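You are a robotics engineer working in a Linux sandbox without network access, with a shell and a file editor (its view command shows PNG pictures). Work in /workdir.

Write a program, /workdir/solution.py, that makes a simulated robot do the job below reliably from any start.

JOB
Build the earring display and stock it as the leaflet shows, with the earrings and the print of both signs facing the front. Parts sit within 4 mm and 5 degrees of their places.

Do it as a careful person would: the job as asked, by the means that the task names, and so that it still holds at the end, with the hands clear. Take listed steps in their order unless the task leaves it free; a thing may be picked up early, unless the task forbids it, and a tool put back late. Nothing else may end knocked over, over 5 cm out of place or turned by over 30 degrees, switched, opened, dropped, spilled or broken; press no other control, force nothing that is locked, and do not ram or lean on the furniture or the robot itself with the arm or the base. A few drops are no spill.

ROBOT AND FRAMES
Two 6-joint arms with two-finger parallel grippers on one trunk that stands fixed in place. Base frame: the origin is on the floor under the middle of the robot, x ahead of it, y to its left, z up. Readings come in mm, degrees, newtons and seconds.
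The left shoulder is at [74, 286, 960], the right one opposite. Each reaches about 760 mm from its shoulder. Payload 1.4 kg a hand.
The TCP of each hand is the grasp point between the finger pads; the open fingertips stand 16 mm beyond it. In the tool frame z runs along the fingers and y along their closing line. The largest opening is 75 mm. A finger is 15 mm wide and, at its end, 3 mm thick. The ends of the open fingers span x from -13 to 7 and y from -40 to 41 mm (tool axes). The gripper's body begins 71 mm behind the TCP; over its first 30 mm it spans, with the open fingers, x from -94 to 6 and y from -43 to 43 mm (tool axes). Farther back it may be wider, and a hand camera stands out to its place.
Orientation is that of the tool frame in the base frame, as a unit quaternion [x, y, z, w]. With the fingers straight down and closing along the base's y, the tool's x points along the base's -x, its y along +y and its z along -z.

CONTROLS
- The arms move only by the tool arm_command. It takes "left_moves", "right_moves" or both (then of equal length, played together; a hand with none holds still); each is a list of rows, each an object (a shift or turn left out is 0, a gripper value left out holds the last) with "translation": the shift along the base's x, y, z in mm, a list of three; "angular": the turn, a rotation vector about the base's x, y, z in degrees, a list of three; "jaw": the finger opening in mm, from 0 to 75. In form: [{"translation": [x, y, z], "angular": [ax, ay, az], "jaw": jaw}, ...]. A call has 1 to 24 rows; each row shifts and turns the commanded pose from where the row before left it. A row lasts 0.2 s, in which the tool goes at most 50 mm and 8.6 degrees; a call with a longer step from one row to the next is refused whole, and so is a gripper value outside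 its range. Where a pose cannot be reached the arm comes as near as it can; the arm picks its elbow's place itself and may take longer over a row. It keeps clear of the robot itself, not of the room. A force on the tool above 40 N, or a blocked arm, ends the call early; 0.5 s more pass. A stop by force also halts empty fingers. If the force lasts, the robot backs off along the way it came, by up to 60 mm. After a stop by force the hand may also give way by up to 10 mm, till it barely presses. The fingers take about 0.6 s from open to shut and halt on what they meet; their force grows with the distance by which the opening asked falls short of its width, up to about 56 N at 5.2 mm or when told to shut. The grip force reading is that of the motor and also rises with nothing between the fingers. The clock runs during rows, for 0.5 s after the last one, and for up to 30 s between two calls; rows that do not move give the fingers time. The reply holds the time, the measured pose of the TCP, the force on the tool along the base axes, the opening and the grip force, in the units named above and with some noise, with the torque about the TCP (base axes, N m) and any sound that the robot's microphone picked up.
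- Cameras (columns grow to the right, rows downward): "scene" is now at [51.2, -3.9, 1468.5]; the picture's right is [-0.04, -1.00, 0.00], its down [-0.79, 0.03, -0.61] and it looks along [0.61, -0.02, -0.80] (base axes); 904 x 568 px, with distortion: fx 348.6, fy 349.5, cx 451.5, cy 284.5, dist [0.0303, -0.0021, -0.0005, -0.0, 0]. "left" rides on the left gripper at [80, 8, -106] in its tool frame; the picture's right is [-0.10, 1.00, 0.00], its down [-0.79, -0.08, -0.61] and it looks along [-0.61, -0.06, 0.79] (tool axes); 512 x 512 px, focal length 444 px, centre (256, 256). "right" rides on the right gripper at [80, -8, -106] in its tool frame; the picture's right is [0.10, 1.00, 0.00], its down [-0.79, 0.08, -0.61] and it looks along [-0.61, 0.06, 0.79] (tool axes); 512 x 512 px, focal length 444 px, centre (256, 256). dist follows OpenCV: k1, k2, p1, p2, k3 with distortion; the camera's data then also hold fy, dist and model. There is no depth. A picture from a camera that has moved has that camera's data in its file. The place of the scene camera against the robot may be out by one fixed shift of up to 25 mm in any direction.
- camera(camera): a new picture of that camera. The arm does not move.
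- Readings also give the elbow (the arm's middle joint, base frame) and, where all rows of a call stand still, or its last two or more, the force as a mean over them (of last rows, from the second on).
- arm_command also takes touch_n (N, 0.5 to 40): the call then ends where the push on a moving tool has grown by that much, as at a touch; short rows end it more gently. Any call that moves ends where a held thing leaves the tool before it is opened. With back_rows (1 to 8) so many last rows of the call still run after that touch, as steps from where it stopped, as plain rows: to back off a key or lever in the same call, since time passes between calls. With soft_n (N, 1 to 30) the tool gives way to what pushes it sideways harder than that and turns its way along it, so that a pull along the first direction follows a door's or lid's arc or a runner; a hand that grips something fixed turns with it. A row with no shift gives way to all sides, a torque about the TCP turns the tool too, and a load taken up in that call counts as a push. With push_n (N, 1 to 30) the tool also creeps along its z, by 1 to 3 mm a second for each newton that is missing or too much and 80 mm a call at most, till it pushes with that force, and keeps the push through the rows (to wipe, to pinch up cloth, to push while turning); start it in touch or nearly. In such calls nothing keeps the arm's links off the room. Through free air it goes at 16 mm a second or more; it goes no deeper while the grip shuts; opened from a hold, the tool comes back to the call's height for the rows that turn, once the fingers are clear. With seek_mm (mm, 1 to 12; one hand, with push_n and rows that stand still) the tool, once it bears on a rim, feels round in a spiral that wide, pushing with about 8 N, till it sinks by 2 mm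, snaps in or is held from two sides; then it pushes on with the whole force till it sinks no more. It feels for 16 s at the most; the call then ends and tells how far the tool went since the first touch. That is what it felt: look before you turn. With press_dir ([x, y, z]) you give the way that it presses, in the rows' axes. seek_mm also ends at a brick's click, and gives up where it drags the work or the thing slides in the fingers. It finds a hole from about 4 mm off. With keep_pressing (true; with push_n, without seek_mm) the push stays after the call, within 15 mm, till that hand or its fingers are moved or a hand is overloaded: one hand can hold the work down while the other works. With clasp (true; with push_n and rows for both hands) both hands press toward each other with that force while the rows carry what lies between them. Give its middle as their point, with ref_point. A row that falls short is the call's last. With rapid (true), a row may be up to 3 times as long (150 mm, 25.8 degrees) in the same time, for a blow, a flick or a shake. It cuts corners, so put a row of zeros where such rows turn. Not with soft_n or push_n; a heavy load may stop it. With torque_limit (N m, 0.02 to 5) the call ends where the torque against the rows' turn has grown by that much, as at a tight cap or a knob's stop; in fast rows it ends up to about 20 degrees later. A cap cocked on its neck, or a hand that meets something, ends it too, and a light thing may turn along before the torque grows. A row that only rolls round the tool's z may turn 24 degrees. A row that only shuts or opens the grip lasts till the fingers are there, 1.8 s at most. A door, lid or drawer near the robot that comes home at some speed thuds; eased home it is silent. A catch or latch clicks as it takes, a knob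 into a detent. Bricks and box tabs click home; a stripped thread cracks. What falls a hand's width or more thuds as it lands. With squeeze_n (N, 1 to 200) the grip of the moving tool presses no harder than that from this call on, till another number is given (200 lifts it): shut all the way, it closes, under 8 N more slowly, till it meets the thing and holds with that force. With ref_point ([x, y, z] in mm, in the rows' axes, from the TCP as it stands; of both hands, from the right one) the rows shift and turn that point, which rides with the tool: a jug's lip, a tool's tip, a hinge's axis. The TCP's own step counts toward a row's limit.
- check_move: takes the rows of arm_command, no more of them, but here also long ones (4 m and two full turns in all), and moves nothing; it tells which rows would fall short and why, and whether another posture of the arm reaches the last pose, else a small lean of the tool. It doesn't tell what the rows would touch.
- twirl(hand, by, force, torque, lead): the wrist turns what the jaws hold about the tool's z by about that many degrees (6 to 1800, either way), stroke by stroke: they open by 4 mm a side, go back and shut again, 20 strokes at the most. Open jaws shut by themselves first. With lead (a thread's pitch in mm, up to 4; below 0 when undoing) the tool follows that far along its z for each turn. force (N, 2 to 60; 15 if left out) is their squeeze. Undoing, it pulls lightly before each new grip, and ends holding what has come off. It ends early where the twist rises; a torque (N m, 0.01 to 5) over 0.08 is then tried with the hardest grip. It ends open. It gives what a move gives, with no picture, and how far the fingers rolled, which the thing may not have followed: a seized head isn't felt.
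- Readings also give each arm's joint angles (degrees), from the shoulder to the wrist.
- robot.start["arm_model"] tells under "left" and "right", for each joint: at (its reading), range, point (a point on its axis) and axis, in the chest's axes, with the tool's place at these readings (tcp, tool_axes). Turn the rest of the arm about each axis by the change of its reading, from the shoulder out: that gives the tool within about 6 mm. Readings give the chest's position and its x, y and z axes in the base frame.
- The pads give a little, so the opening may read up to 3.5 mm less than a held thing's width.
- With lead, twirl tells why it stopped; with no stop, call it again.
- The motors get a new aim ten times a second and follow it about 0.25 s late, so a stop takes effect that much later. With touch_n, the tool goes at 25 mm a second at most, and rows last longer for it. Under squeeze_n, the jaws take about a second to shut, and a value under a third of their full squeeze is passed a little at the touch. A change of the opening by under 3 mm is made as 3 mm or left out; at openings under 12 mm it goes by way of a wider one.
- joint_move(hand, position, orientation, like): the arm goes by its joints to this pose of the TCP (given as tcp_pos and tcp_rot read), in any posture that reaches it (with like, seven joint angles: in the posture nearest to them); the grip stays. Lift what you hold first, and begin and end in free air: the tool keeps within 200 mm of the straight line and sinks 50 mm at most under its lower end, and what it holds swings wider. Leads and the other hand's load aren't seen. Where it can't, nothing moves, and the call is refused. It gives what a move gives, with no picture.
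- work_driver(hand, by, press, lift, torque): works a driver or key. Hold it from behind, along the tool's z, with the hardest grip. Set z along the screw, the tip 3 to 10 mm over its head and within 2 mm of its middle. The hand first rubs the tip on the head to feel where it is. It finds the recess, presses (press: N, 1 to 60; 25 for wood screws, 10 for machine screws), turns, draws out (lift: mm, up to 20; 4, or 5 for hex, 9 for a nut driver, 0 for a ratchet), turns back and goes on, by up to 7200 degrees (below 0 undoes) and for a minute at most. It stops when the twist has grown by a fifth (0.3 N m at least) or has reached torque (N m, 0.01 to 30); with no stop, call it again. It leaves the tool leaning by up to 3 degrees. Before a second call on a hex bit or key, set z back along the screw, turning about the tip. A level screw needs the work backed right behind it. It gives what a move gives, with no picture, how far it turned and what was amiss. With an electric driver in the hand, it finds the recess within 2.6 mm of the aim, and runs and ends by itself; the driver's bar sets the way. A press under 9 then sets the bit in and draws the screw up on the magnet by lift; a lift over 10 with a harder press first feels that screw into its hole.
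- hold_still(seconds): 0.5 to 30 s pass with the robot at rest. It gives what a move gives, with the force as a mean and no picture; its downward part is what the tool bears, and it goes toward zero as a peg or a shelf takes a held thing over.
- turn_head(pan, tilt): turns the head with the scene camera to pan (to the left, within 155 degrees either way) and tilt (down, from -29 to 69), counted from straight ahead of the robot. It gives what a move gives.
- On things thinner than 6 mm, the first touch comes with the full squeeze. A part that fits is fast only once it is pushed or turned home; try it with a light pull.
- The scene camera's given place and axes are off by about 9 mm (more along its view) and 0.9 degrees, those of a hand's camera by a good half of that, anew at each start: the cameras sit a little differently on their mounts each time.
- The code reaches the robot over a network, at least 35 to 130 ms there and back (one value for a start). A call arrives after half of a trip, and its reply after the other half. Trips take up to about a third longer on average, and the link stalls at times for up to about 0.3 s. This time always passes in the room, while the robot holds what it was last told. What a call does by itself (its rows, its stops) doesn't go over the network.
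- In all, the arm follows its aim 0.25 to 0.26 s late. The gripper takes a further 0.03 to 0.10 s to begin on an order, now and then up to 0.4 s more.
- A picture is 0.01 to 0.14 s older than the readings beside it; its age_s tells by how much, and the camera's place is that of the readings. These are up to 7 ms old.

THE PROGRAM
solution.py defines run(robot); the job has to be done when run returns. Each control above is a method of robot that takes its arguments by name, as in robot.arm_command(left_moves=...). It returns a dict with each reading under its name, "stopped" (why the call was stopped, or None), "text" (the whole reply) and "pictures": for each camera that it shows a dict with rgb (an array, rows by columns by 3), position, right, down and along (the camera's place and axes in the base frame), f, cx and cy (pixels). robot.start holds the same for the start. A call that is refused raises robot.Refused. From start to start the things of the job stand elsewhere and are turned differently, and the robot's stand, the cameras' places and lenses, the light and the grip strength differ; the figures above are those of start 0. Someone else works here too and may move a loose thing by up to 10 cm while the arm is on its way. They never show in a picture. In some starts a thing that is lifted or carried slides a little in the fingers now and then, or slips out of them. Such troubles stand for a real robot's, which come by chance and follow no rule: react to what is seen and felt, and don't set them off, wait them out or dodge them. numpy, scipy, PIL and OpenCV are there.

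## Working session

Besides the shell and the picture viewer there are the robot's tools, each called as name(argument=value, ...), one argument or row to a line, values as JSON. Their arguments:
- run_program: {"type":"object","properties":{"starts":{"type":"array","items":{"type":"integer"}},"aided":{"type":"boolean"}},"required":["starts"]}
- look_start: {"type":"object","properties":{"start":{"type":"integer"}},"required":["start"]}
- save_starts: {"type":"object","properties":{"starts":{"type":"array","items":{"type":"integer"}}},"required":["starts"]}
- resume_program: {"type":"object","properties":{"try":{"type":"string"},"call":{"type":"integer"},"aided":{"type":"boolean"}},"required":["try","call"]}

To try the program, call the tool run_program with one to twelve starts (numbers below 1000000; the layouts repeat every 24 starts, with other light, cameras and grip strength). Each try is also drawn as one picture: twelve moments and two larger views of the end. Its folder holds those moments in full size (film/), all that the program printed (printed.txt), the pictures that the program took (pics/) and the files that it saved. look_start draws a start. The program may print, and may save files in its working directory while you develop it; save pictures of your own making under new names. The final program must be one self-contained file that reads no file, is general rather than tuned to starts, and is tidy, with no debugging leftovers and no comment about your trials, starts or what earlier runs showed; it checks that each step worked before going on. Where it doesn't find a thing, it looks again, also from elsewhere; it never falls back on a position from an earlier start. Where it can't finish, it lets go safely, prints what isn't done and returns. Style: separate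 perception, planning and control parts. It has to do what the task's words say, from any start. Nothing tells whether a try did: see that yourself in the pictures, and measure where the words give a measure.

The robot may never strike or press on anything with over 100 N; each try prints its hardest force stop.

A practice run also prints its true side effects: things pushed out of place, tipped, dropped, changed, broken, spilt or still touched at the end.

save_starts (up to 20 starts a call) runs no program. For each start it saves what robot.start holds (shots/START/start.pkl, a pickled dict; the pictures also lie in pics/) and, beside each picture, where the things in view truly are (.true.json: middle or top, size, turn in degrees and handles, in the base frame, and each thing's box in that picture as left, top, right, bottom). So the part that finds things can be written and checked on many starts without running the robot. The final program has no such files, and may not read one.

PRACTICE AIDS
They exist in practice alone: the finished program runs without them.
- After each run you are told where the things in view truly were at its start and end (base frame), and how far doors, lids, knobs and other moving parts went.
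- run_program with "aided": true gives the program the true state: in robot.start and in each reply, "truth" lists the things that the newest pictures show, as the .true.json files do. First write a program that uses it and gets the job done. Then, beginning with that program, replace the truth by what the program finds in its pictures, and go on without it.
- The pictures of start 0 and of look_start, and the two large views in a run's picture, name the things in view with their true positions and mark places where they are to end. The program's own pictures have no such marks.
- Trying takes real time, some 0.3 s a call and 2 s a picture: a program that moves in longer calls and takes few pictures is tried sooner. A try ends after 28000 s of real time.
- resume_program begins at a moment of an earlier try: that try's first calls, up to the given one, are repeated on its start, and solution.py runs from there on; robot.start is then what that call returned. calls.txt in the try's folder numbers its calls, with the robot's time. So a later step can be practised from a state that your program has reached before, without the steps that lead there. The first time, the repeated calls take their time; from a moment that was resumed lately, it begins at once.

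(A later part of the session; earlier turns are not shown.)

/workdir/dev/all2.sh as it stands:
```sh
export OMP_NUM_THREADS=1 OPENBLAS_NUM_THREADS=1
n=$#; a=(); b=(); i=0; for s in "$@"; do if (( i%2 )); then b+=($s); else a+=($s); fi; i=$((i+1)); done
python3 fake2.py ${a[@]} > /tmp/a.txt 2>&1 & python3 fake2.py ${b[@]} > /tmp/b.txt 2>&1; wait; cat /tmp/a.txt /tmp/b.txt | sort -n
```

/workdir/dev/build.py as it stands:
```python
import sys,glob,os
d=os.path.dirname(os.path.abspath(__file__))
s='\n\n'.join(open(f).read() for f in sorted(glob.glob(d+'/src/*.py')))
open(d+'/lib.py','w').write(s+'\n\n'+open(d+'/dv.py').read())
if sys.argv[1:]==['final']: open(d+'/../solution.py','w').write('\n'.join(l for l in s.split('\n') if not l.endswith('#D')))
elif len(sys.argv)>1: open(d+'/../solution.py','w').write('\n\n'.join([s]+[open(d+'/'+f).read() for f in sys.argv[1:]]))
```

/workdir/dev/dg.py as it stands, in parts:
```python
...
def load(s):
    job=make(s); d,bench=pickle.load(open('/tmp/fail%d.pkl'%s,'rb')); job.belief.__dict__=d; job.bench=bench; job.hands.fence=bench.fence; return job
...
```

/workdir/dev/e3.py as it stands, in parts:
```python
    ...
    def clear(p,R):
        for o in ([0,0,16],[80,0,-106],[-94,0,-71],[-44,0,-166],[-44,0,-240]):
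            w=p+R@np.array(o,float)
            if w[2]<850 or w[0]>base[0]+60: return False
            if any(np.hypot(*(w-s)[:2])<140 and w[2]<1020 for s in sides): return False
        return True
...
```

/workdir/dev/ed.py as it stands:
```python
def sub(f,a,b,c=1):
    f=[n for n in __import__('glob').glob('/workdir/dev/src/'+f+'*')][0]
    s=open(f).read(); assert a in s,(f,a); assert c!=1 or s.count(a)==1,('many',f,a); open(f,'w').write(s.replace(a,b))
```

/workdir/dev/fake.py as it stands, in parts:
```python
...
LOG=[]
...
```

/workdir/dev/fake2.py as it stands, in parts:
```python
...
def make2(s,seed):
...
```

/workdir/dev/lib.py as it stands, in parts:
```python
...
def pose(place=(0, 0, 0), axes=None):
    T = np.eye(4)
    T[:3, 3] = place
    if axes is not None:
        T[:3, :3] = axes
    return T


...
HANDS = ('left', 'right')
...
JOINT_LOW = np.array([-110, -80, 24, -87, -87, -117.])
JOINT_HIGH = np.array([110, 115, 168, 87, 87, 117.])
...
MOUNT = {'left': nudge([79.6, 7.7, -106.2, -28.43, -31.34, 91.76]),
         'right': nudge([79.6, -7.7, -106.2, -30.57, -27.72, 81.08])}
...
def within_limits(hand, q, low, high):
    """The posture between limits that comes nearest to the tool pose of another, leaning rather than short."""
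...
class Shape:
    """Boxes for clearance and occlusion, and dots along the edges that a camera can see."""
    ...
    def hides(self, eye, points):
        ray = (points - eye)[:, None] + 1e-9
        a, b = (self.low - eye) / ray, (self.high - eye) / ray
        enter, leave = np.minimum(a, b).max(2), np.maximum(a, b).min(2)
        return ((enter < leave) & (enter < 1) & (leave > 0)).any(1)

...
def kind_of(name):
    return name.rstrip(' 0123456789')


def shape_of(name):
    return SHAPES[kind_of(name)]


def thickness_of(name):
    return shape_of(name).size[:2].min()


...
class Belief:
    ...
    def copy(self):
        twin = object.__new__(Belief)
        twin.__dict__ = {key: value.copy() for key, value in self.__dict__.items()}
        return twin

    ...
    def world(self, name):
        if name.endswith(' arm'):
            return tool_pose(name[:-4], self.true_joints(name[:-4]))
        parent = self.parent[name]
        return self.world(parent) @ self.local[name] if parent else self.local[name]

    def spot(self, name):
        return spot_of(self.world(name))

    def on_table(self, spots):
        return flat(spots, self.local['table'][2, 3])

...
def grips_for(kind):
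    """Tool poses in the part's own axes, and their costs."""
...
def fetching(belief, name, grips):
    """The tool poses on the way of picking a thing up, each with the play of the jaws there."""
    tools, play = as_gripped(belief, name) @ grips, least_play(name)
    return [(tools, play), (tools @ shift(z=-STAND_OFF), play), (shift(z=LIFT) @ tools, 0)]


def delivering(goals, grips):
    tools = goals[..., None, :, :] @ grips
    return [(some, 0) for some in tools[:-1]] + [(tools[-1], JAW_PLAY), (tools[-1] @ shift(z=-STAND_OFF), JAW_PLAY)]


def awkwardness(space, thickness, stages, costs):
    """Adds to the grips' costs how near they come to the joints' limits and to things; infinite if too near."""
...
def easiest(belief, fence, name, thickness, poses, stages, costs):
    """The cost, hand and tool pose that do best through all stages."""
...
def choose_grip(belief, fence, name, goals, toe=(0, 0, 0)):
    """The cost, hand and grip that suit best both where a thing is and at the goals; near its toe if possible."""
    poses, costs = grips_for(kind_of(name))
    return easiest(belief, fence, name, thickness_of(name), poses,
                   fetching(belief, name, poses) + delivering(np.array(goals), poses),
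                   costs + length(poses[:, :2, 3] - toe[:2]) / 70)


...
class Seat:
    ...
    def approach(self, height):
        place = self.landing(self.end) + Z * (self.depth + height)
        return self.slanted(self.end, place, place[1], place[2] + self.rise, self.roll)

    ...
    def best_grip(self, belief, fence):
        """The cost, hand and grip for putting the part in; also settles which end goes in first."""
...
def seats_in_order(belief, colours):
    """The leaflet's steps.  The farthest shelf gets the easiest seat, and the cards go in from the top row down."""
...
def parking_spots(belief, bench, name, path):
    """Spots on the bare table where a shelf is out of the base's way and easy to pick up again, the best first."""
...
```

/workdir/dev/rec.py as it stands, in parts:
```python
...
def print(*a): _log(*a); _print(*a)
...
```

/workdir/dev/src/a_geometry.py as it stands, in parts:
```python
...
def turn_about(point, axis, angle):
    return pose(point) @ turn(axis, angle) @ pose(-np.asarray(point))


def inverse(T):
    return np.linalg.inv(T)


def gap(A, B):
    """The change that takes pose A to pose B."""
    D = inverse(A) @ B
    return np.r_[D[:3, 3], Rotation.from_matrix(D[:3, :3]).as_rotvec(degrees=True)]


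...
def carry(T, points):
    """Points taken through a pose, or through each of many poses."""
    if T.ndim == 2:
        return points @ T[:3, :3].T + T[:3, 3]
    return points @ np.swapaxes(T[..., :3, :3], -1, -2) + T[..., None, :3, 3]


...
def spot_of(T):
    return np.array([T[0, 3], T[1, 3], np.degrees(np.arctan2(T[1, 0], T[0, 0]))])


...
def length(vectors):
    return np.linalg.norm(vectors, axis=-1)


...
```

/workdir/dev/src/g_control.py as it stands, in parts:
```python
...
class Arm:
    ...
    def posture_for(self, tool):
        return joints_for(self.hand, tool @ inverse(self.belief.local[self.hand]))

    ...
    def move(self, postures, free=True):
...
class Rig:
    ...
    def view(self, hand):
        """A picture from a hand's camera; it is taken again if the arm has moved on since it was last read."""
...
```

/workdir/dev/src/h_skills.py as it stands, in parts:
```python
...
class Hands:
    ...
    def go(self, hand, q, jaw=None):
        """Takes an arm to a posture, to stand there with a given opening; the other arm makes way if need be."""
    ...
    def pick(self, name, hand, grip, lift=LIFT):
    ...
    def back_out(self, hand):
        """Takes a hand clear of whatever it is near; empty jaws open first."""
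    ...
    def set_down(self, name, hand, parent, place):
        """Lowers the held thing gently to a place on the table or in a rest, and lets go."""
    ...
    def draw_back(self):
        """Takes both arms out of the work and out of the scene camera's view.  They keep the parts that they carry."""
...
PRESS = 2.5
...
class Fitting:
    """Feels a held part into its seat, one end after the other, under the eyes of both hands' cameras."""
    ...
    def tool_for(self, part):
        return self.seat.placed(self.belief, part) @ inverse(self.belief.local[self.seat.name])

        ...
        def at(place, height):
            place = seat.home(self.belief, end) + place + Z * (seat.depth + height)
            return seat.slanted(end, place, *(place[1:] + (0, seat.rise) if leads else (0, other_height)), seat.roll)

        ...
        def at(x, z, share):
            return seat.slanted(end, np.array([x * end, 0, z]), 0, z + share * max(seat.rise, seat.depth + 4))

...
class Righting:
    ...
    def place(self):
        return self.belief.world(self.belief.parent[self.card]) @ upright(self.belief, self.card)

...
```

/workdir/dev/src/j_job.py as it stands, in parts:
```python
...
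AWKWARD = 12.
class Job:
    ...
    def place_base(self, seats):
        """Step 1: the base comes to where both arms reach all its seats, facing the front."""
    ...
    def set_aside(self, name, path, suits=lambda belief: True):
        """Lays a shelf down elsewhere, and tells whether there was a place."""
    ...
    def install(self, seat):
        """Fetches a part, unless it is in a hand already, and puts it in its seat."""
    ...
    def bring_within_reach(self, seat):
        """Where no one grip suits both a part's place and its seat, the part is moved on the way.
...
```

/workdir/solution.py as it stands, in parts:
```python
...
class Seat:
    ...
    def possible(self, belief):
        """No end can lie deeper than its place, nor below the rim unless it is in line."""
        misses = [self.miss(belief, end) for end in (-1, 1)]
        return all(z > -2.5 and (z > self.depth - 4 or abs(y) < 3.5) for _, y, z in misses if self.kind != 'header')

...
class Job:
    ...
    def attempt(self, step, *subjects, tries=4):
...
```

```bash
cd /workdir/dev; cat > e2.py <<'E'
from ed import sub
sub('f_p', '''ROBOT_BODY = Shape([((-300, -470, 0), (163, 470, 852)), ((-100, -60, 0), (90, 60, 1600))], [])
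''', '')
sub('b_m', '''def box_edges(low, high):''', '''PLINTH, NECK = ((-300, -470, 0), (163, 470, 852)), ((-100, -60, 0), (90, 60, 1600))
ROBOT_BODY, PLINTH_SCREEN = Shape([PLINTH, NECK], []), Shape([np.add(PLINTH, 8)], [])


def box_edges(low, high):''')
sub('d_v', '''        for name in names:
            shape, T = shape_of(name), inverse(to_things[name])''', '''        screens = [(shape_of(name), to_thing) for name, to_thing in to_things.items()]
        screens.append((PLINTH_SCREEN, belief.world(view.frame)))
        for name in names:
            shape, T = shape_of(name), inverse(to_things[name])''')
sub('d_v', '''            for other, to_other in to_things.items():
                lifted = shape.points[chosen] + .2 * (shape.face[chosen] + shape.other_face[chosen])
                hidden = shape_of(other).hides(to_other[:3, 3], carry(to_other @ T, lifted))
                chosen = chosen[~hidden]
''', '''            for screen, to_screen in screens:
                lifted = shape.points[chosen] + .2 * (shape.face[chosen] + shape.other_face[chosen])
                chosen = chosen[~screen.hides(to_screen[:3, 3], carry(to_screen @ T, lifted))]
''')
sub('f_p', '''    for hand in HANDS:
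        total = awkwardness(''', '''    for hand in [belief.parent[name]] if belief.parent[name] in HANDS else HANDS:
        total = awkwardness(''')
sub('f_p', '''    poses, costs = grips_for(kind_of(name))
    return easiest(belief, fence, name, thickness_of(name), poses,
                   fetching(belief, name, poses) + delivering(np.array(goals), poses),
''', '''    if belief.parent[name] in HANDS:
        poses, costs, stages = inverse(belief.local[name])[None], np.zeros(1), []
    else:
        poses, costs = grips_for(kind_of(name))
        stages = fetching(belief, name, poses)
    return easiest(belief, fence, name, thickness_of(name), poses, stages + delivering(np.array(goals), poses),
''')
sub('h_s', '''    def watch(self, hand, seat, tools):''', '''    def turned(self, name):
        """How far a held shelf has turned between the pads since it was taken."""
        return gap(self.first_hold[name], self.belief.local[name])[4]

    def watch(self, hand, seat, tools):''')
sub('h_s', '''    def inspect(self, sway=1.5, slides=(0,)):''', '''    def press(self, end):
        """The force on an end that feels for its place.  It eases as a shelf gives way by turning in the fingers."""
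        given = -end * self.hands.turned(self.seat.name) if self.seat.kind == 'shelf' else 0
        return -PRESS * np.clip(1.5 - given / 12, .3, 1) * Z

    def inspect(self, sway=1.5, slides=(0,)):''')
sub('h_s', "(3, at(landing, -1), -PRESS * Z))", "(3, at(landing, -1), self.press(end)))")
sub('h_s', '''effort * way / length(way) - PRESS * Z),
                       (4, at(goal, -1), -PRESS * Z))''', '''effort * way / length(way) + self.press(end)),
                       (4, at(goal, -1), self.press(end)))''')
sub('j_j', '''                    hands.pick(name, hand, grip)
                    hands.set_down(''', '''                    if belief.parent[name] != hand:
                        hands.pick(name, hand, grip)
                    hands.set_down(''')
sub('j_j', '''        """Fetches a part, unless it is in a hand already, and puts it in its seat."""
        hands, belief = self.hands, self.belief
''', '''        """Fetches a part, unless it is in a hand already, and puts it in its seat."""
        hands, belief = self.hands, self.belief
        if seat.kind == 'shelf' and belief.parent[seat.name] in HANDS:
            # A hold that no longer suits the seat is given up for a new one.
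            if np.isinf(seat.best_grip(belief, hands.fence)[0]) or abs(hands.turned(seat.name)) > 12:
                self.set_aside(seat.name, belief.spot('base')[None])
''')
E
python3 e2.py && python3 build.py && grep -n "pedestal" src/*.py; grep -n "def gap" -A8 src/a_geometry.py; grep -n "def spot_of" -A6 src/*.py;  grep -n "def in_the_way" -B1 -A14 src/f_workplace.py; grep -n "def card_lean" -A45 src/*.py
```

```text
src/f_planning.py:17:    """How far the hand's camera keeps from the pedestal and the upper link of its own arm."""
src/f_planning.py:20:    to_pedestal = length(camera - np.linspace(ROOT[hand] - 110 * Z, ROOT[hand], 5)[:, None]).min(0)
src/f_planning.py:21:    return np.minimum(to_pedestal - 88, length(camera - np.linspace(shoulder, elbow, 9)).min(0) - 68)
72:def gap(A, B):
73-    """The change that takes pose A to pose B."""
74-    D = inverse(A) @ B
75-    return np.r_[D[:3, 3], Rotation.from_matrix(D[:3, :3]).as_rotvec(degrees=True)]
76-
77-
78-def between(A, B, steps):
79-    """Poses on the straight way from A to B, without A itself."""
80-    return np.array([A @ nudge(gap(A, B) * k / steps) for k in range(1, steps + 1)])
src/a_geometry.py:107:def spot_of(T):
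src/a_geometry.py-108-    return np.array([T[0, 3], T[1, 3], np.degrees(np.arctan2(T[1, 0], T[0, 0]))])
src/a_geometry.py-109-
src/a_geometry.py-110-
src/a_geometry.py-111-def wrap(angle, period=360):
src/a_geometry.py-112-    return (angle + period / 2) % period - period / 2
src/a_geometry.py-113-
129-
130:def in_the_way(name, spots, path):
131-    """How much nearer than it should a shelf lies to the base's path, and to its goal."""
132-    along = np.min([apart(name, spots, 'base', spot) for spot in path[::-3]], axis=0)
133-    return np.maximum(10 - along, 22 - apart(name, spots, 'base', path[-1]))
134-
135-
136-def parking_spots(belief, bench, name, path):
137-    """Spots on the bare table where a shelf is out of the base's way and easy to pick up again, the best first."""
138-    yaws = FACING + np.array([0, -15, 15, -30, 30, 70, 90, 110])
139-    spots = grid(np.arange(300, 661, 5), np.arange(-500, 560, 15), yaws)
140-    room = bench.room(carry(flat(spots), shape_of(name).footprint(25))).min(-1)
141-    spots, room = spots[room > 0], room[room > 0]
142-    room = np.minimum(room + 4, 4 - in_the_way(name, spots, path))
143-    for other in belief.neighbours(name):
144-        if other != 'base':
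src/d_vision.py:286:def card_lean(belief, views, card):
src/d_vision.py-287-    """How far a card leans to the front in its slot, which the belief takes in.  None if the pictures do not tell."""
src/d_vision.py-288-    results, spread = [], [.7, .3, .3, .7, .2, .5]
src/d_vision.py-289-    for lean in np.linspace(-CARD_LEAN, CARD_LEAN, 7):
src/d_vision.py-290-        trial = belief.copy()
src/d_vision.py-291-        trial.put(card, belief.parent[card], upright(belief, card, lean), spread)
src/d_vision.py-292-        fit = Fit(trial, lambda guess: dots_of_things(guess, views, [card]))
src/d_vision.py-293-        results.append((fit.share() - .01 * fit.surprise ** 2, gap(upright(belief, card), fit.belief.local[card])[3]))
src/d_vision.py-294-    share, lean = max(results)
src/d_vision.py-295-    if share < max([.35] + [rival for rival, other in results if abs(other - lean) > 3.2]) + .1:
src/d_vision.py-296-        return None
src/d_vision.py-297-    belief.put(card, belief.parent[card], upright(belief, card, lean), spread)
src/d_vision.py-298-    return lean
```

```bash
cd /workdir/dev; cat > t30.py <<'E'
import sys
layouts=[int(a) for a in sys.argv[1:]]; sys.argv=sys.argv[:1]
from fake2 import *
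for s in layouts:
    LOG.clear(); job,col,g=make2(s,0); B=job.belief; H=job.hands
    try:
        job.place_base(seats_in_order(B,col)); job.seats=seats_in_order(B,col)
        for k,seat in enumerate(job.seats[:5]):
            if seat.kind=='shelf':
                job.bring_within_reach(seat)
                cost,hand,grip=seat.best_grip(B,H.fence); H.pick(seat.name,hand,grip); a=job.rig.arms[hand]
                F=Fitting(H,hand,seat); H.go(hand,a.posture_for(F.tool_for(seat.approach(25))))
                ang=g.choice([-20,20]); P=inverse(B.local[seat.name])[:3,3]
                B.local[seat.name]=B.local[seat.name]@turn_about(P,Y,ang)
                q=a.posture_for(F.tool_for(seat.approach(-4))); bias=a.joints-B.read[hand]
                a.move([within_limits(hand,q,JOINT_LOW+bias,JOINT_HIGH+bias)])
                z=B.world(hand)[2,3]; R=B.world(hand).copy(); H.back_out(hand)
                LOG.append('[piv%d turned%.0f press%s lift%.0f lean%.0f]'%(ang,H.turned(seat.name),[round(F.press(e)[2],1) for e in(-1,1)],B.world(hand)[2,3]-z,length(gap(R,B.world(hand))[3:])))
                H.draw_back()
            job.install(seat)
    except Setback as e: LOG.append('FAIL '+str(e))
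    print(s,' '.join(LOG).replace('np.float64',''),flush=True)
E
export OMP_NUM_THREADS=1 OPENBLAS_NUM_THREADS=1; (timeout 500 python3 t30.py 2 0 9 5 > /tmp/a.txt 2>&1 & timeout 500 python3 t30.py 17 3 1 12 > /tmp/b.txt 2>&1; wait); cat /tmp/a.txt /tmp/b.txt
```

```text
2 [430  35 267] PARK RIMl33 RIMl41 si:l3 si:l3 [piv20 turned20 press[(-0.8), (-2.5)] lift35 lean0] [piv20 turned20 press[(-0.8), (-2.5)] lift35 lean0] PARK sh:l5 [piv20 turned20 press[(-0.8), (-2.5)] lift35 lean0] PARK sh:l5
0 [415 -25 -99] PARK RIMr32 si:l6 si:l4 [piv20 turned20 press[(-0.8), (-2.5)] lift35 lean0] PARK sh:l4 [piv20 turned20 press[(-0.8), (-2.5)] lift35 lean0] PARK sh:l5 [piv20 turned20 press[(-0.8), (-2.5)] lift35 lean0]
9 [430  35 -96] PARK RIMl27 si:l3 si:l2 [piv20 turned20 press[(-0.8), (-2.5)] lift35 lean0] PARK sh:l4 [piv20 turned20 press[(-0.8), (-2.5)] lift35 lean0] PARK sh:l5 [piv20 turned20 press[(-0.8), (-2.5)] lift35 lean0] PARK sh:l6
5 [385  50 270] PARK PARK RIMl53 si:l3 si:l2 [piv20 turned20 press[(-0.8), (-2.5)] lift35 lean0] PARK sh:l4 [piv20 turned20 press[(-0.8), (-2.5)] lift35 lean0] PARK sh:l4 LIMITr-0 [piv20 turned20 press[(-0.8), (-2.5)] lift29 lean4] PARK sh:r5
17 [445 -40 -90] PARK RIMl9 RIMl41 si:l7 si:l6 [piv20 turned20 press[(-0.8), (-2.5)] lift35 lean0] PARK sh:l5 [piv20 turned20 press[(-0.8), (-2.5)] lift35 lean0] PARK sh:l5 [piv20 turned20 press[(-0.8), (-2.5)] lift35 lean0]
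3 [415 -55 270] PARK PARK RIMr34 RIMl30 RIMr19 si:l4 si:l3 [piv20 turned20 press[(-0.8), (-2.5)] lift35 lean0] PARK sh:l5 [piv20 turned20 press[(-0.8), (-2.5)] lift35 lean0] PARK sh:l5 [piv20 turned20 press[(-0.8), (-2.5)] lift35 lean0]
1 [430 -55 -87] PARK RIMr32 si:l4 si:l3 [piv20 turned20 press[(-0.8), (-2.5)] lift35 lean0] PARK sh:l4 [piv20 turned20 press[(-0.8), (-2.5)] lift35 lean0] PARK sh:l5 LIMITr-0 [piv20 turned20 press[(-0.8), (-2.5)] lift29 lean8] LIMITr-26 LIMITr-23 LIMITr-7
12 [385  95 267] PARK RIMl23 RIMl33 si:l3 si:l4 [piv20 turned20 press[(-0.8), (-2.5)] lift35 lean0] LIMITr-2 LIMITr-0 PARK sh:l4 [piv20 turned20 press[(-0.8), (-2.5)] lift35 lean0] PARK sh:l4 [piv20 turned20 press[(-0.8), (-2.5)] lift35 lean0] PARK sh:l4
```

```bash
cd /workdir/dev; cat > t31.py <<'E'
import sys
cases=[[int(x) for x in a.split(':')] for a in sys.argv[1:]]; sys.argv=sys.argv[:1]
from fake2 import *
for s,kk in cases:
    LOG.clear(); job,col,g=make2(s,0); B=job.belief; H=job.hands
    job.place_base(seats_in_order(B,col)); job.seats=seats_in_order(B,col)
    for seat in job.seats[:kk]: job.install(seat)
    seat=job.seats[kk]; job.bring_within_reach(seat)
    cost,hand,grip=seat.best_grip(B,H.fence); H.pick(seat.name,hand,grip); H.draw_back(); n=seat.name; L=B.local[n]
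    spots=parking_spots(B,job.bench,n,B.spot('base')[None]); o=spot_of(H.origin[n][1])
    print(s,kk,hand,'origin',o.round(),'grip z',grip[:3,2].round(2),len(spots),'spots y',spots[:,1].min() if len(spots) else None,spots[:,1].max() if len(spots) else None)
    for ang in (-20,-12,0,12,20):
        B.local[n]=L@turn_about(inverse(L)[:3,3],Y,ang)
        c=[min(choose_grip(B,H.fence,n,[B.on_table(sp+(0,0,t))])[0] for t in (0,180)) for sp in spots]
        print('   ',ang,'seat %.1f'%seat.best_grip(B,H.fence)[0],'origin %.1f'%choose_grip(B,H.fence,n,[B.on_table(o)])[0],'ok spots',np.isfinite(c).sum())
E
export OMP_NUM_THREADS=1 OPENBLAS_NUM_THREADS=1; (timeout 500 python3 t31.py 2:2 0:4 > /tmp/a.txt 2>&1 & timeout 500 python3 t31.py 1:4 17:4 > /tmp/b.txt 2>&1; wait); cat /tmp/a.txt /tmp/b.txt
```

```text
2 2 left origin [660. 432. -20.] grip z [ 0.64  0.   -0.77] 34 spots y -5.0 505.0
    -20 seat 1.8 origin inf ok spots 10
    -12 seat 2.1 origin inf ok spots 16
    0 seat 2.5 origin 1.1 ok spots 12
    12 seat inf origin inf ok spots 0
    20 seat inf origin inf ok spots 0
0 4 left origin [408. 309.  78.] grip z [ 0.53  0.   -0.85] 36 spots y -5.0 325.0
    -20 seat inf origin 0.8 ok spots 33
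    -12 seat inf origin 0.9 ok spots 33
    0 seat 3.0 origin 0.9 ok spots 32
    12 seat inf origin 0.9 ok spots 20
    20 seat inf origin inf ok spots 0
1 4 right origin [ 425. -305.  -90.] grip z [-0.41 -0.   -0.91] 36 spots y -20.0 400.0
    -20 seat inf origin 2.5 ok spots 0
    -12 seat 2.4 origin 1.5 ok spots 0
    0 seat 2.3 origin 1.1 ok spots 0
    12 seat inf origin 1.0 ok spots 0
    20 seat inf origin 0.9 ok spots 0
17 4 left origin [451. 263.  81.] grip z [ 0.64  0.   -0.77] 36 spots y -50.0 430.0
    -20 seat inf origin 1.0 ok spots 33
    -12 seat inf origin 1.0 ok spots 33
    0 seat 3.3 origin 1.1 ok spots 33
    12 seat inf origin inf ok spots 0
    20 seat inf origin inf ok spots 0
```

```bash
cd /workdir/dev; cat > e3.py <<'E'
from ed import sub
sub('j_j', "if hinders and not self.set_aside(name, path):", "if hinders and not self.set_aside(name, parking_spots(belief, self.bench, name, path)):")
sub('j_j', '''    def set_aside(self, name, path, suits=lambda belief: True):
        """Lays a shelf down elsewhere, and tells whether there was a place."""
        hands, belief = self.hands, self.belief
        for spot in parking_spots(belief, self.bench, name, path):
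''', '''    def set_aside(self, name, spots, suits=lambda belief: True):
        """Lays a shelf down at the first of some spots that will do, and tells whether there was one."""
        hands, belief = self.hands, self.belief
        for spot in spots:
''')
sub('j_j', '''            # A hold that no longer suits the seat is given up for a new one.
            if np.isinf(seat.best_grip(belief, hands.fence)[0]) or abs(hands.turned(seat.name)) > 12:
                self.set_aside(seat.name, belief.spot('base')[None])
''', '''            self.give_up_bad_hold(seat)
''')
sub('j_j', '''    def bring_within_reach(self, seat):''', '''    def give_up_bad_hold(self, seat):
        """A shelf is laid down to be taken anew if it has turned in the fingers, or its seat is out of reach so."""
        hands, belief = self.hands, self.belief
        if np.isinf(seat.best_grip(belief, hands.fence)[0]) or abs(hands.turned(seat.name)) > 12:
            parent, place = hands.origin[seat.name]
            others = parking_spots(belief, self.bench, seat.name, belief.spot('base')[None])
            self.set_aside(seat.name, [spot_of(place), *others] if parent == 'table' else others)

    def bring_within_reach(self, seat):''')
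sub('j_j', '''            base = belief.spot('base')[None]
            for limit in (AWKWARD, min(cost - 5, 60)):
                if self.set_aside(seat.name, base, lambda''', '''            spots = parking_spots(belief, self.bench, seat.name, belief.spot('base')[None])
            for limit in (AWKWARD, min(cost - 5, 60)):
                if self.set_aside(seat.name, spots, lambda''')
E
python3 e3.py && python3 build.py; export OMP_NUM_THREADS=1 OPENBLAS_NUM_THREADS=1; (timeout 500 python3 t30.py 1 > /tmp/a.txt 2>&1 & timeout 500 python3 t30.py 12 > /tmp/b.txt 2>&1; wait); cat /tmp/a.txt /tmp/b.txt; bash all2.sh 0:1 17:2 2:11 9:3 3:1 4:2
```

```text
1 [430 -55 -87] PARK RIMr32 si:l4 si:l3 [piv20 turned20 press[(-0.8), (-2.5)] lift35 lean0] PARK sh:l4 [piv20 turned20 press[(-0.8), (-2.5)] lift35 lean0] PARK sh:l5 LIMITr-0 [piv20 turned20 press[(-0.8), (-2.5)] lift29 lean8] PARK sh:r6
12 [385  95 267] PARK RIMl23 RIMl34 si:l3 si:l4 [piv20 turned20 press[(-0.8), (-2.5)] lift35 lean0] LIMITr-2 LIMITr-0 PARK sh:l4 [piv20 turned20 press[(-0.8), (-2.5)] lift35 lean0] PARK sh:l4 [piv20 turned20 press[(-0.8), (-2.5)] lift35 lean0] PARK sh:l4
0:1 [430 -70 -90] PARK RIMr30 si:l6 si:l4 sh:l4 sh:l5 sh:l7 ca:r4 ca:r4 ca:r3 ca:r4 ca:r3 Dca:r1 ca:r2 pr:r3 he:r7 PUSHr15 Sca:r2 Sca:r2 Sca:r2 Sca:r2 Sca:r2 Sca:r2 t95
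2:11 moved shelf 2 [50. 27.] [430  35 -93] PARK RIMl43 RIMr23 RIMl15 si:l3 si:l3 sh:l7 sh:l4 sh:l6 ca:r7 ca:r6 ca:r4 Dca:r1 ca:r7 ca:r3 ca:r3 pr:r3 he:r8 PUSHr13 Sca:l2 Sca:r2 Sca:r2 Sca:r2 Sca:l2 Sca:l2 t82
3:1 [415 -40 -90] PARK PARK RIMl40 RIMr45 si:l3 si:l3 sh:l6 sh:l5 sh:l6 ca:r4 ca:r4 ca:r3 ca:r4 ca:r3 Dca:r1 ca:r2 pr:r3 he:r6 PUSHr15 Sca:l2 Sca:r2 Sca:r2 Sca:r2 Sca:r2 Sca:l2 t90
4:2 [385 -70 -90] PARK RIMr25 si:l4 si:l3 sh:l4 sh:l5 sh:l5 ca:r4 ca:r4 ca:r5 ca:r4 ca:r3 Dca:r2 ca:r3 pr:r3 he:r6 PUSHr22 Sca:r2 Sca:r2 Sca:r2 Sca:r2 Sca:r2 Sca:r2 t103
9:3 [445  20 -96] PARK RIMl27 si:l3 si:l3 sh:l4 sh:l5 sh:l8 ca:r5 ca:r6 ca:r6 Dca:r1 STAGE ca:r3 ca:l4 ca:r3 ca:r4 pr:r3 he:r8 PUSHr18 Sca:l2 Sca:r2 Sca:r2 Sca:r2 Sca:l2 Sca:l2 t81
17:2 [445 -25 -96] PARK RIMl9 RIMl32 RIMl7 si:l7 si:l5 sh:l4 sh:l5 sh:l7 ca:r5 ca:r5 ca:r4 Dca:r1 STAGE ca:r3 ca:l4 ca:r2 ca:r3 pr:r3 he:r9 PUSHr17 Sca:l2 Sca:r2 Sca:r2 Sca:r2 Sca:l2 Sca:l2 t95
```

```bash
cd /workdir/dev; for s in 240 241 245 246 247 248 250 251; do echo "== $s $(ls ../runs/042_start$s/pics/*.png | wc -l) pics, $(tail -1 ../runs/042_start$s/calls.txt)"; cut -c1-150 ../runs/042_start$s/printed.txt; done; ls ../runs/042_start241/pics/*.png | sed 's/.*\///' | sort -n | tail -8; ls ../runs/042_start241/film
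```

```text
== 240 583 pics, 1353 2138.0 s arm_command
Trying again: the card 5 does not go home.
== 241 683 pics, 1573 2510.2 s arm_command
Trying again: some cards keep leaning.
== 245 1111 pics, 2492 3805.4 s arm_command
Trying again: the shelf 3 is not where it was.
Trying again: some cards keep leaning.
== 246 537 pics, 1260 2013.7 s arm_command
Trying again: stopped in row 4 (left hand): the held thing left the tool; the commanded pose is now the measured one.
The shelf 3 has slipped out of the hand.
Trying again: stopped in row 5 (left hand): the held thing left the tool; the commanded pose is now the measured one.
The shelf 3 has slipped out of the hand.
== 247 795 pics, 1787 2859.0 s arm_command
Trying again: some cards keep leaning.
== 248 567 pics, 1312 2009.3 s arm_command
Trying again: the base is not where it was.
== 250 625 pics, 1384 2181.7 s arm_command
== 251 733 pics, 1676 2681.1 s arm_command
1612_right.png
1618_right.png
1621_right.png
1626_right.png
1630_right.png
1634_right.png
1638_scene.png
1640_left.png
00_0s.png
01_69s.png
02_146s.png
03_244s.png
04_384s.png
05_596s.png
06_908s.png
07_1122s.png
08_1384s.png
09_1703s.png
10_2214s.png
11_2510s.png
```

```bash
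cd /workdir/dev; cat > t32.py <<'E'
from lib import *
import glob,json
for run in sys.argv[1:]:
    seq=[]
    for f in glob.glob('../runs/%s/pics/*_*.json'%run):
        n,h=f.split('/')[-1][:-5].split('_')[:2]
        if h=='scene': seq.append((int(n),'scene',None)); continue
        if h not in HANDS or 'true' in f: continue
        j=json.load(open(f)); C=pose(j['position'],Rotation.from_matrix(np.c_[j['right'],j['down'],j['along']]).as_matrix()); seq.append((int(n),h,C@inverse(MOUNT[h])))
    seq.sort(key=lambda s:s[0]); groups=[]
    for n,h,T in seq:
        if groups and T is not None and groups[-1][1]==h and length(groups[-1][2][:3,3]-T[:3,3])<25 and n-groups[-1][4]<12: groups[-1][3]+=1; groups[-1][4]=n; groups[-1][2]=T
        else: groups.append([n,h,T,1,n])
    print(run); out=[]
    for n,h,T,c,_ in groups:
        if n>760:
            if T is None: out.append('SCENE')
            elif c>2: out.append('%d:%s(%.0f,%.0f,%.0f)x%d'%(n,h[0],*T[:3,3],c))
            else: out.append(h[0])
    print(' '.join(out))
E
python3 t32.py 042_start245 042_start247 042_start241 042_start251
```

```text
042_start245
r r r l 783:l(433,10,932)x27 842:l(436,84,933)x16 879:l(394,82,891)x40 966:l(352,81,851)x43 1059:l(351,5,852)x26 1117:l(392,8,890)x11 l 1145:l(439,8,937)x10 SCENE l 1180:l(434,82,933)x15 1218:l(395,84,895)x18 1258:l(351,82,850)x18 1299:l(433,8,934)x13 l 1331:l(434,80,935)x31 1398:l(351,8,850)x31 l 1467:l(433,80,936)x45 1563:l(392,11,893)x41 1655:l(352,82,851)x25 l 1711:l(434,80,934)x31 1779:l(392,10,893)x16 1818:l(350,8,851)x29 l r 1894:l(433,10,933)x38 1978:l(393,8,890)x16 2017:l(348,81,851)x27 l 2077:l(436,9,932)x15 2114:l(434,80,935)x13 SCENE l 2150:l(347,82,853)x45 l 2253:l(395,10,891)x14 2289:l(353,80,852)x31 l 2356:l(352,7,850)x17 l 2399:l(394,7,893)x39 2484:l(394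,81,896)x18 l 2526:l(393,9,890)x17 l
042_start247
840:r(438,-8,938)x19 884:r(397,-81,894)x30 950:r(396,-5,896)x16 991:r(353,-6,854)x30 1058:r(354,-81,850)x14 l r 1097:r(439,-82,936)x38 1180:r(436,-8,939)x40 l 1272:r(436,-80,934)x48 1376:r(437,-8,937)x28 l 1442:r(439,-83,934)x36 l 1527:r(433,-8,939)x28 l 1599:r(438,-80,938)x48 1701:r(438,-8,939)x15 SCENE l 1743:r(438,-81,936)x36 1823:l(443,-6,932)x14 l
042_start241
838:r(418,-3,893)x32 910:r(420,-75,891)x31 977:r(375,-1,851)x25 1034:r(378,-76,850)x13 l r 1073:r(459,-3,939)x50 1182:r(420,-73,895)x20 l r 1232:r(459,-2,939)x28 1299:r(375,-76,850)x43 1390:r(462,-75,933)x36 l 1478:r(376,-77,850)x42 l 1578:r(462,-73,938)x3 1590:r(376,2,851)x3 l r 1612:r(463,-71,935)x3 1626:r(378,-3,849)x3 SCENE l
042_start251
837:l(404,19,889)x17 881:r(404,-59,895)x42 976:r(365,18,855)x17 1013:r(363,-57,851)x15 1050:l(446,21,927)x38 l r 1143:r(445,-61,935)x41 1235:l(405,19,888)x15 1274:r(402,-60,893)x17 1313:r(364,18,854)x31 l r 1388:l(447,20,927)x27 1451:r(443,-61,936)x28 1512:r(363,-58,852)x28 l r 1581:r(449,-63,935)x3 1591:r(365,14,853)x36 l 1673:r(404,-63,894)x17 1711:r(363,-59,852)x14 l
```

```bash
cd /workdir/dev; python3 - <<'E'
from ed import sub
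sub('j_j','self.attempt(self.tidy_cards, tries=3)','self.attempt(self.tidy_cards)')
E
python3 build.py && python3 build.py final; cd ..; python3 -m py_compile solution.py; grep -n "#D\|\.say(\|\.note(\|truth" solution.py; awk 'length>120{print FILENAME": "FNR}' solution.py; python3 -m pyflakes solution.py 2>&1 | head; wc -l solution.py; diff dev/final_042.py solution.py; rm -rf dev/src_043; cp -r dev/src dev/src_043; cp solution.py dev/final_043.py
```

```text
python3.13: No module named pyflakes
2982 solution.py
28c28,32
< class Blocked(Setback):
---
> class Stopped(Setback):
>     """A move has ended early or fallen short."""
> 
> 
> class Blocked(Stopped):
323a328,331
> PLINTH, NECK = ((-300, -470, 0), (163, 470, 852)), ((-100, -60, 0), (90, 60, 1600))
> ROBOT_BODY, PLINTH_SCREEN = Shape([PLINTH, NECK], []), Shape([np.add(PLINTH, 8)], [])
> 
> 
749a758,759
>         screens = [(shape_of(name), to_thing) for name, to_thing in to_things.items()]
>         screens.append((PLINTH_SCREEN, belief.world(view.frame)))
760c770
<             for other, to_other in to_things.items():
---
>             for screen, to_screen in screens:
762,763c772
<                 hidden = shape_of(other).hides(to_other[:3, 3], carry(to_other @ T, lifted))
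<                 chosen = chosen[~hidden]
---
>                 chosen = chosen[~screen.hides(to_screen[:3, 3], carry(to_screen @ T, lifted))]
1206d1214
< ROBOT_BODY = Shape([((-300, -470, 0), (163, 470, 852)), ((-100, -60, 0), (90, 60, 1600))], [])
1446c1454
<     for hand in HANDS:
---
>     for hand in [belief.parent[name]] if belief.parent[name] in HANDS else HANDS:
1454,1456c1462,1467
<     poses, costs = grips_for(kind_of(name))
<     return easiest(belief, fence, name, thickness_of(name), poses,
<                    fetching(belief, name, poses) + delivering(np.array(goals), poses),
---
>     if belief.parent[name] in HANDS:
>         poses, costs, stages = inverse(belief.local[name])[None], np.zeros(1), []
>     else:
>         poses, costs = grips_for(kind_of(name))
>         stages = fetching(belief, name, poses)
>     return easiest(belief, fence, name, thickness_of(name), poses, stages + delivering(np.array(goals), poses),
1850a1862
> EASY_REACH = np.array([2, 2, 7, 3, 3, 3])
1883a1896,1902
>     def reachable(self, tool):
>         """The tool pose in easy reach that comes nearest to another."""
>         bias = self.joints - self.belief.read[self.hand]
>         q = within_limits(self.hand, self.posture_for(tool), JOINT_LOW + EASY_REACH + bias,
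>                           JOINT_HIGH - EASY_REACH + bias)
>         return tool_pose(self.hand, q) @ self.belief.local[self.hand]
> 
2028c2047
<                 raise (Blocked if 'blocked' in why else Slipped if 'left the tool' in why else Setback)(why)
---
>                 raise (Blocked if 'blocked' in why else Slipped if 'left the tool' in why else Stopped)(why)
2164a2184,2187
>     def turned(self, name):
>         """How far a held shelf has turned between the pads since it was taken."""
>         return gap(self.first_hold[name], self.belief.local[name])[4]
> 
2215,2216c2238
<                 tools = between(belief.world(hand), shift(z=35) @ belief.world(hand), 7)
<                 return arm.glide(tools[(space.reach(tools[1:]) > 3).cumprod().sum()], 4, free=False)
---
>                 return arm.glide(arm.reachable(shift(z=35) @ belief.world(hand)), 4, free=False)
2308c2330
<         self.force = np.zeros(3)
---
>         self.force, self.second_go = np.zeros(3), seat.holds(self.belief)
2321a2344,2348
>     def press(self, end):
>         """The force on an end that feels for its place.  It eases as a shelf gives way by turning in the fingers."""
>         given = -end * self.hands.turned(self.seat.name) if self.seat.kind == 'shelf' else 0
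>         return -PRESS * np.clip(1.5 - given / 12, .3, 1) * Z
> 
2359c2386
<         if not seat.holds(self.belief):
---
>         if not self.second_go:
2373a2401,2404
>         except Stopped:
>             self.inspect()
>             if not seat.holds(self.belief):
>                 raise
2397,2398c2428,2431
<         self.draw_out()
<         raise Setback(f'the {seat.name} does not go home')
---
>         # A part that sinks no farther may be home all the same; that shows best once the hand has let go of it.
>         if self.second_go or not (seat.holds(self.belief) and self.seated(5.5)):
>             self.draw_out()
>             raise Setback(f'the {seat.name} does not go home')
2402c2435
<         self.arm.glide(self.tool_for(shift(z=self.seat.depth + 8)), 2, free=False)
---
>         self.arm.glide(self.arm.reachable(self.tool_for(shift(z=self.seat.depth + 8))), 2, free=False)
2438c2471
<         self.steer(end, (3, at(landing, 0), 0 * Z), (3, at(landing, -1), -PRESS * Z))
---
>         self.steer(end, (3, at(landing, 0), 0 * Z), (3, at(landing, -1), self.press(end)))
2444,2445c2477,2478
<             self.steer(end, (7, at(goal + way * (1 + sway), -1), effort * way / length(way) - PRESS * Z),
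<                        (4, at(goal, -1), -PRESS * Z))
---
>             self.steer(end, (7, at(goal + way * (1 + sway), -1), effort * way / length(way) + self.press(end)),
>                        (4, at(goal, -1), self.press(end)))
2764c2797
<         self.attempt(self.tidy_cards, tries=3)
---
>         self.attempt(self.tidy_cards)
2821c2854
<             if hinders and not self.set_aside(name, path):
---
>             if hinders and not self.set_aside(name, parking_spots(belief, self.bench, name, path)):
2826,2827c2859,2860
<     def set_aside(self, name, path, suits=lambda belief: True):
<         """Lays a shelf down elsewhere, and tells whether there was a place."""
---
>     def set_aside(self, name, spots, suits=lambda belief: True):
>         """Lays a shelf down at the first of some spots that will do, and tells whether there was one."""
2829c2862
<         for spot in parking_spots(belief, self.bench, name, path):
---
>         for spot in spots:
2836c2869,2870
<                     hands.pick(name, hand, grip)
---
>                     if belief.parent[name] != hand:
>                         hands.pick(name, hand, grip)
2854a2889,2890
>         if seat.kind == 'shelf' and belief.parent[seat.name] in HANDS:
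>             self.give_up_bad_hold(seat)
2864a2901,2908
>     def give_up_bad_hold(self, seat):
>         """A shelf is laid down to be taken anew if it has turned in the fingers, or its seat is out of reach so."""
>         hands, belief = self.hands, self.belief
>         if np.isinf(seat.best_grip(belief, hands.fence)[0]) or abs(hands.turned(seat.name)) > 12:
>             parent, place = hands.origin[seat.name]
>             others = parking_spots(belief, self.bench, seat.name, belief.spot('base')[None])
>             self.set_aside(seat.name, [spot_of(place), *others] if parent == 'table' else others)
> 
2881c2925
<             base = belief.spot('base')[None]
---
>             spots = parking_spots(belief, self.bench, seat.name, belief.spot('base')[None])
2883c2927
<                 if self.set_aside(seat.name, base, lambda later: self.grip_cost(later, seat) < limit):
---
>                 if self.set_aside(seat.name, spots, lambda later: self.grip_cost(later, seat) < limit):
2887c2931
<             self.install(slot_seat(seat.name, card_seats[-1].parent, CARD_X, 0, 11))
---
>             self.attempt(self.install, slot_seat(seat.name, card_seats[-1].parent, CARD_X, 0, 11))
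```

```bash
cd /workdir/dev; python3 - <<'E'
from ed import sub
sub('j_j','"""A shelf is laid down to be taken anew if it has turned in the fingers, or its seat is out of reach so."""','"""Lays a shelf down, to be taken anew, if it has turned in the fingers or its hold does not suit its seat."""')
sub('f_p','''    """The cost, hand and grip that suit best both where a thing is and at the goals; near its toe if possible."""
''','''    """The cost, hand and grip that suit best both where a thing is and at the goals; near its toe if possible.

    For a thing that is in a hand already, the only choice is its present hold.
    """
''')
E
python3 build.py && python3 build.py final; cd ..; python3 -m py_compile solution.py; awk 'length>120{print FILENAME": "FNR}' solution.py; rm -rf dev/src_043; cp -r dev/src dev/src_043; cp solution.py dev/final_043.py; python3 -c "
import ast,builtins,re
s=open('solution.py').read(); t=ast.parse(s)
names=[n.name for n in ast.walk(t) if isinstance(n,(ast.FunctionDef,ast.ClassDef))]+[x.id for n in t.body if isinstance(n,ast.Assign) for y in n.targets for x in ast.walk(y) if isinstance(x,ast.Name)]
print('unused',[n for n in set(names) if len(re.findall(r'\b'+n+r'\b',s))<2])"
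```

```text
unused []
```

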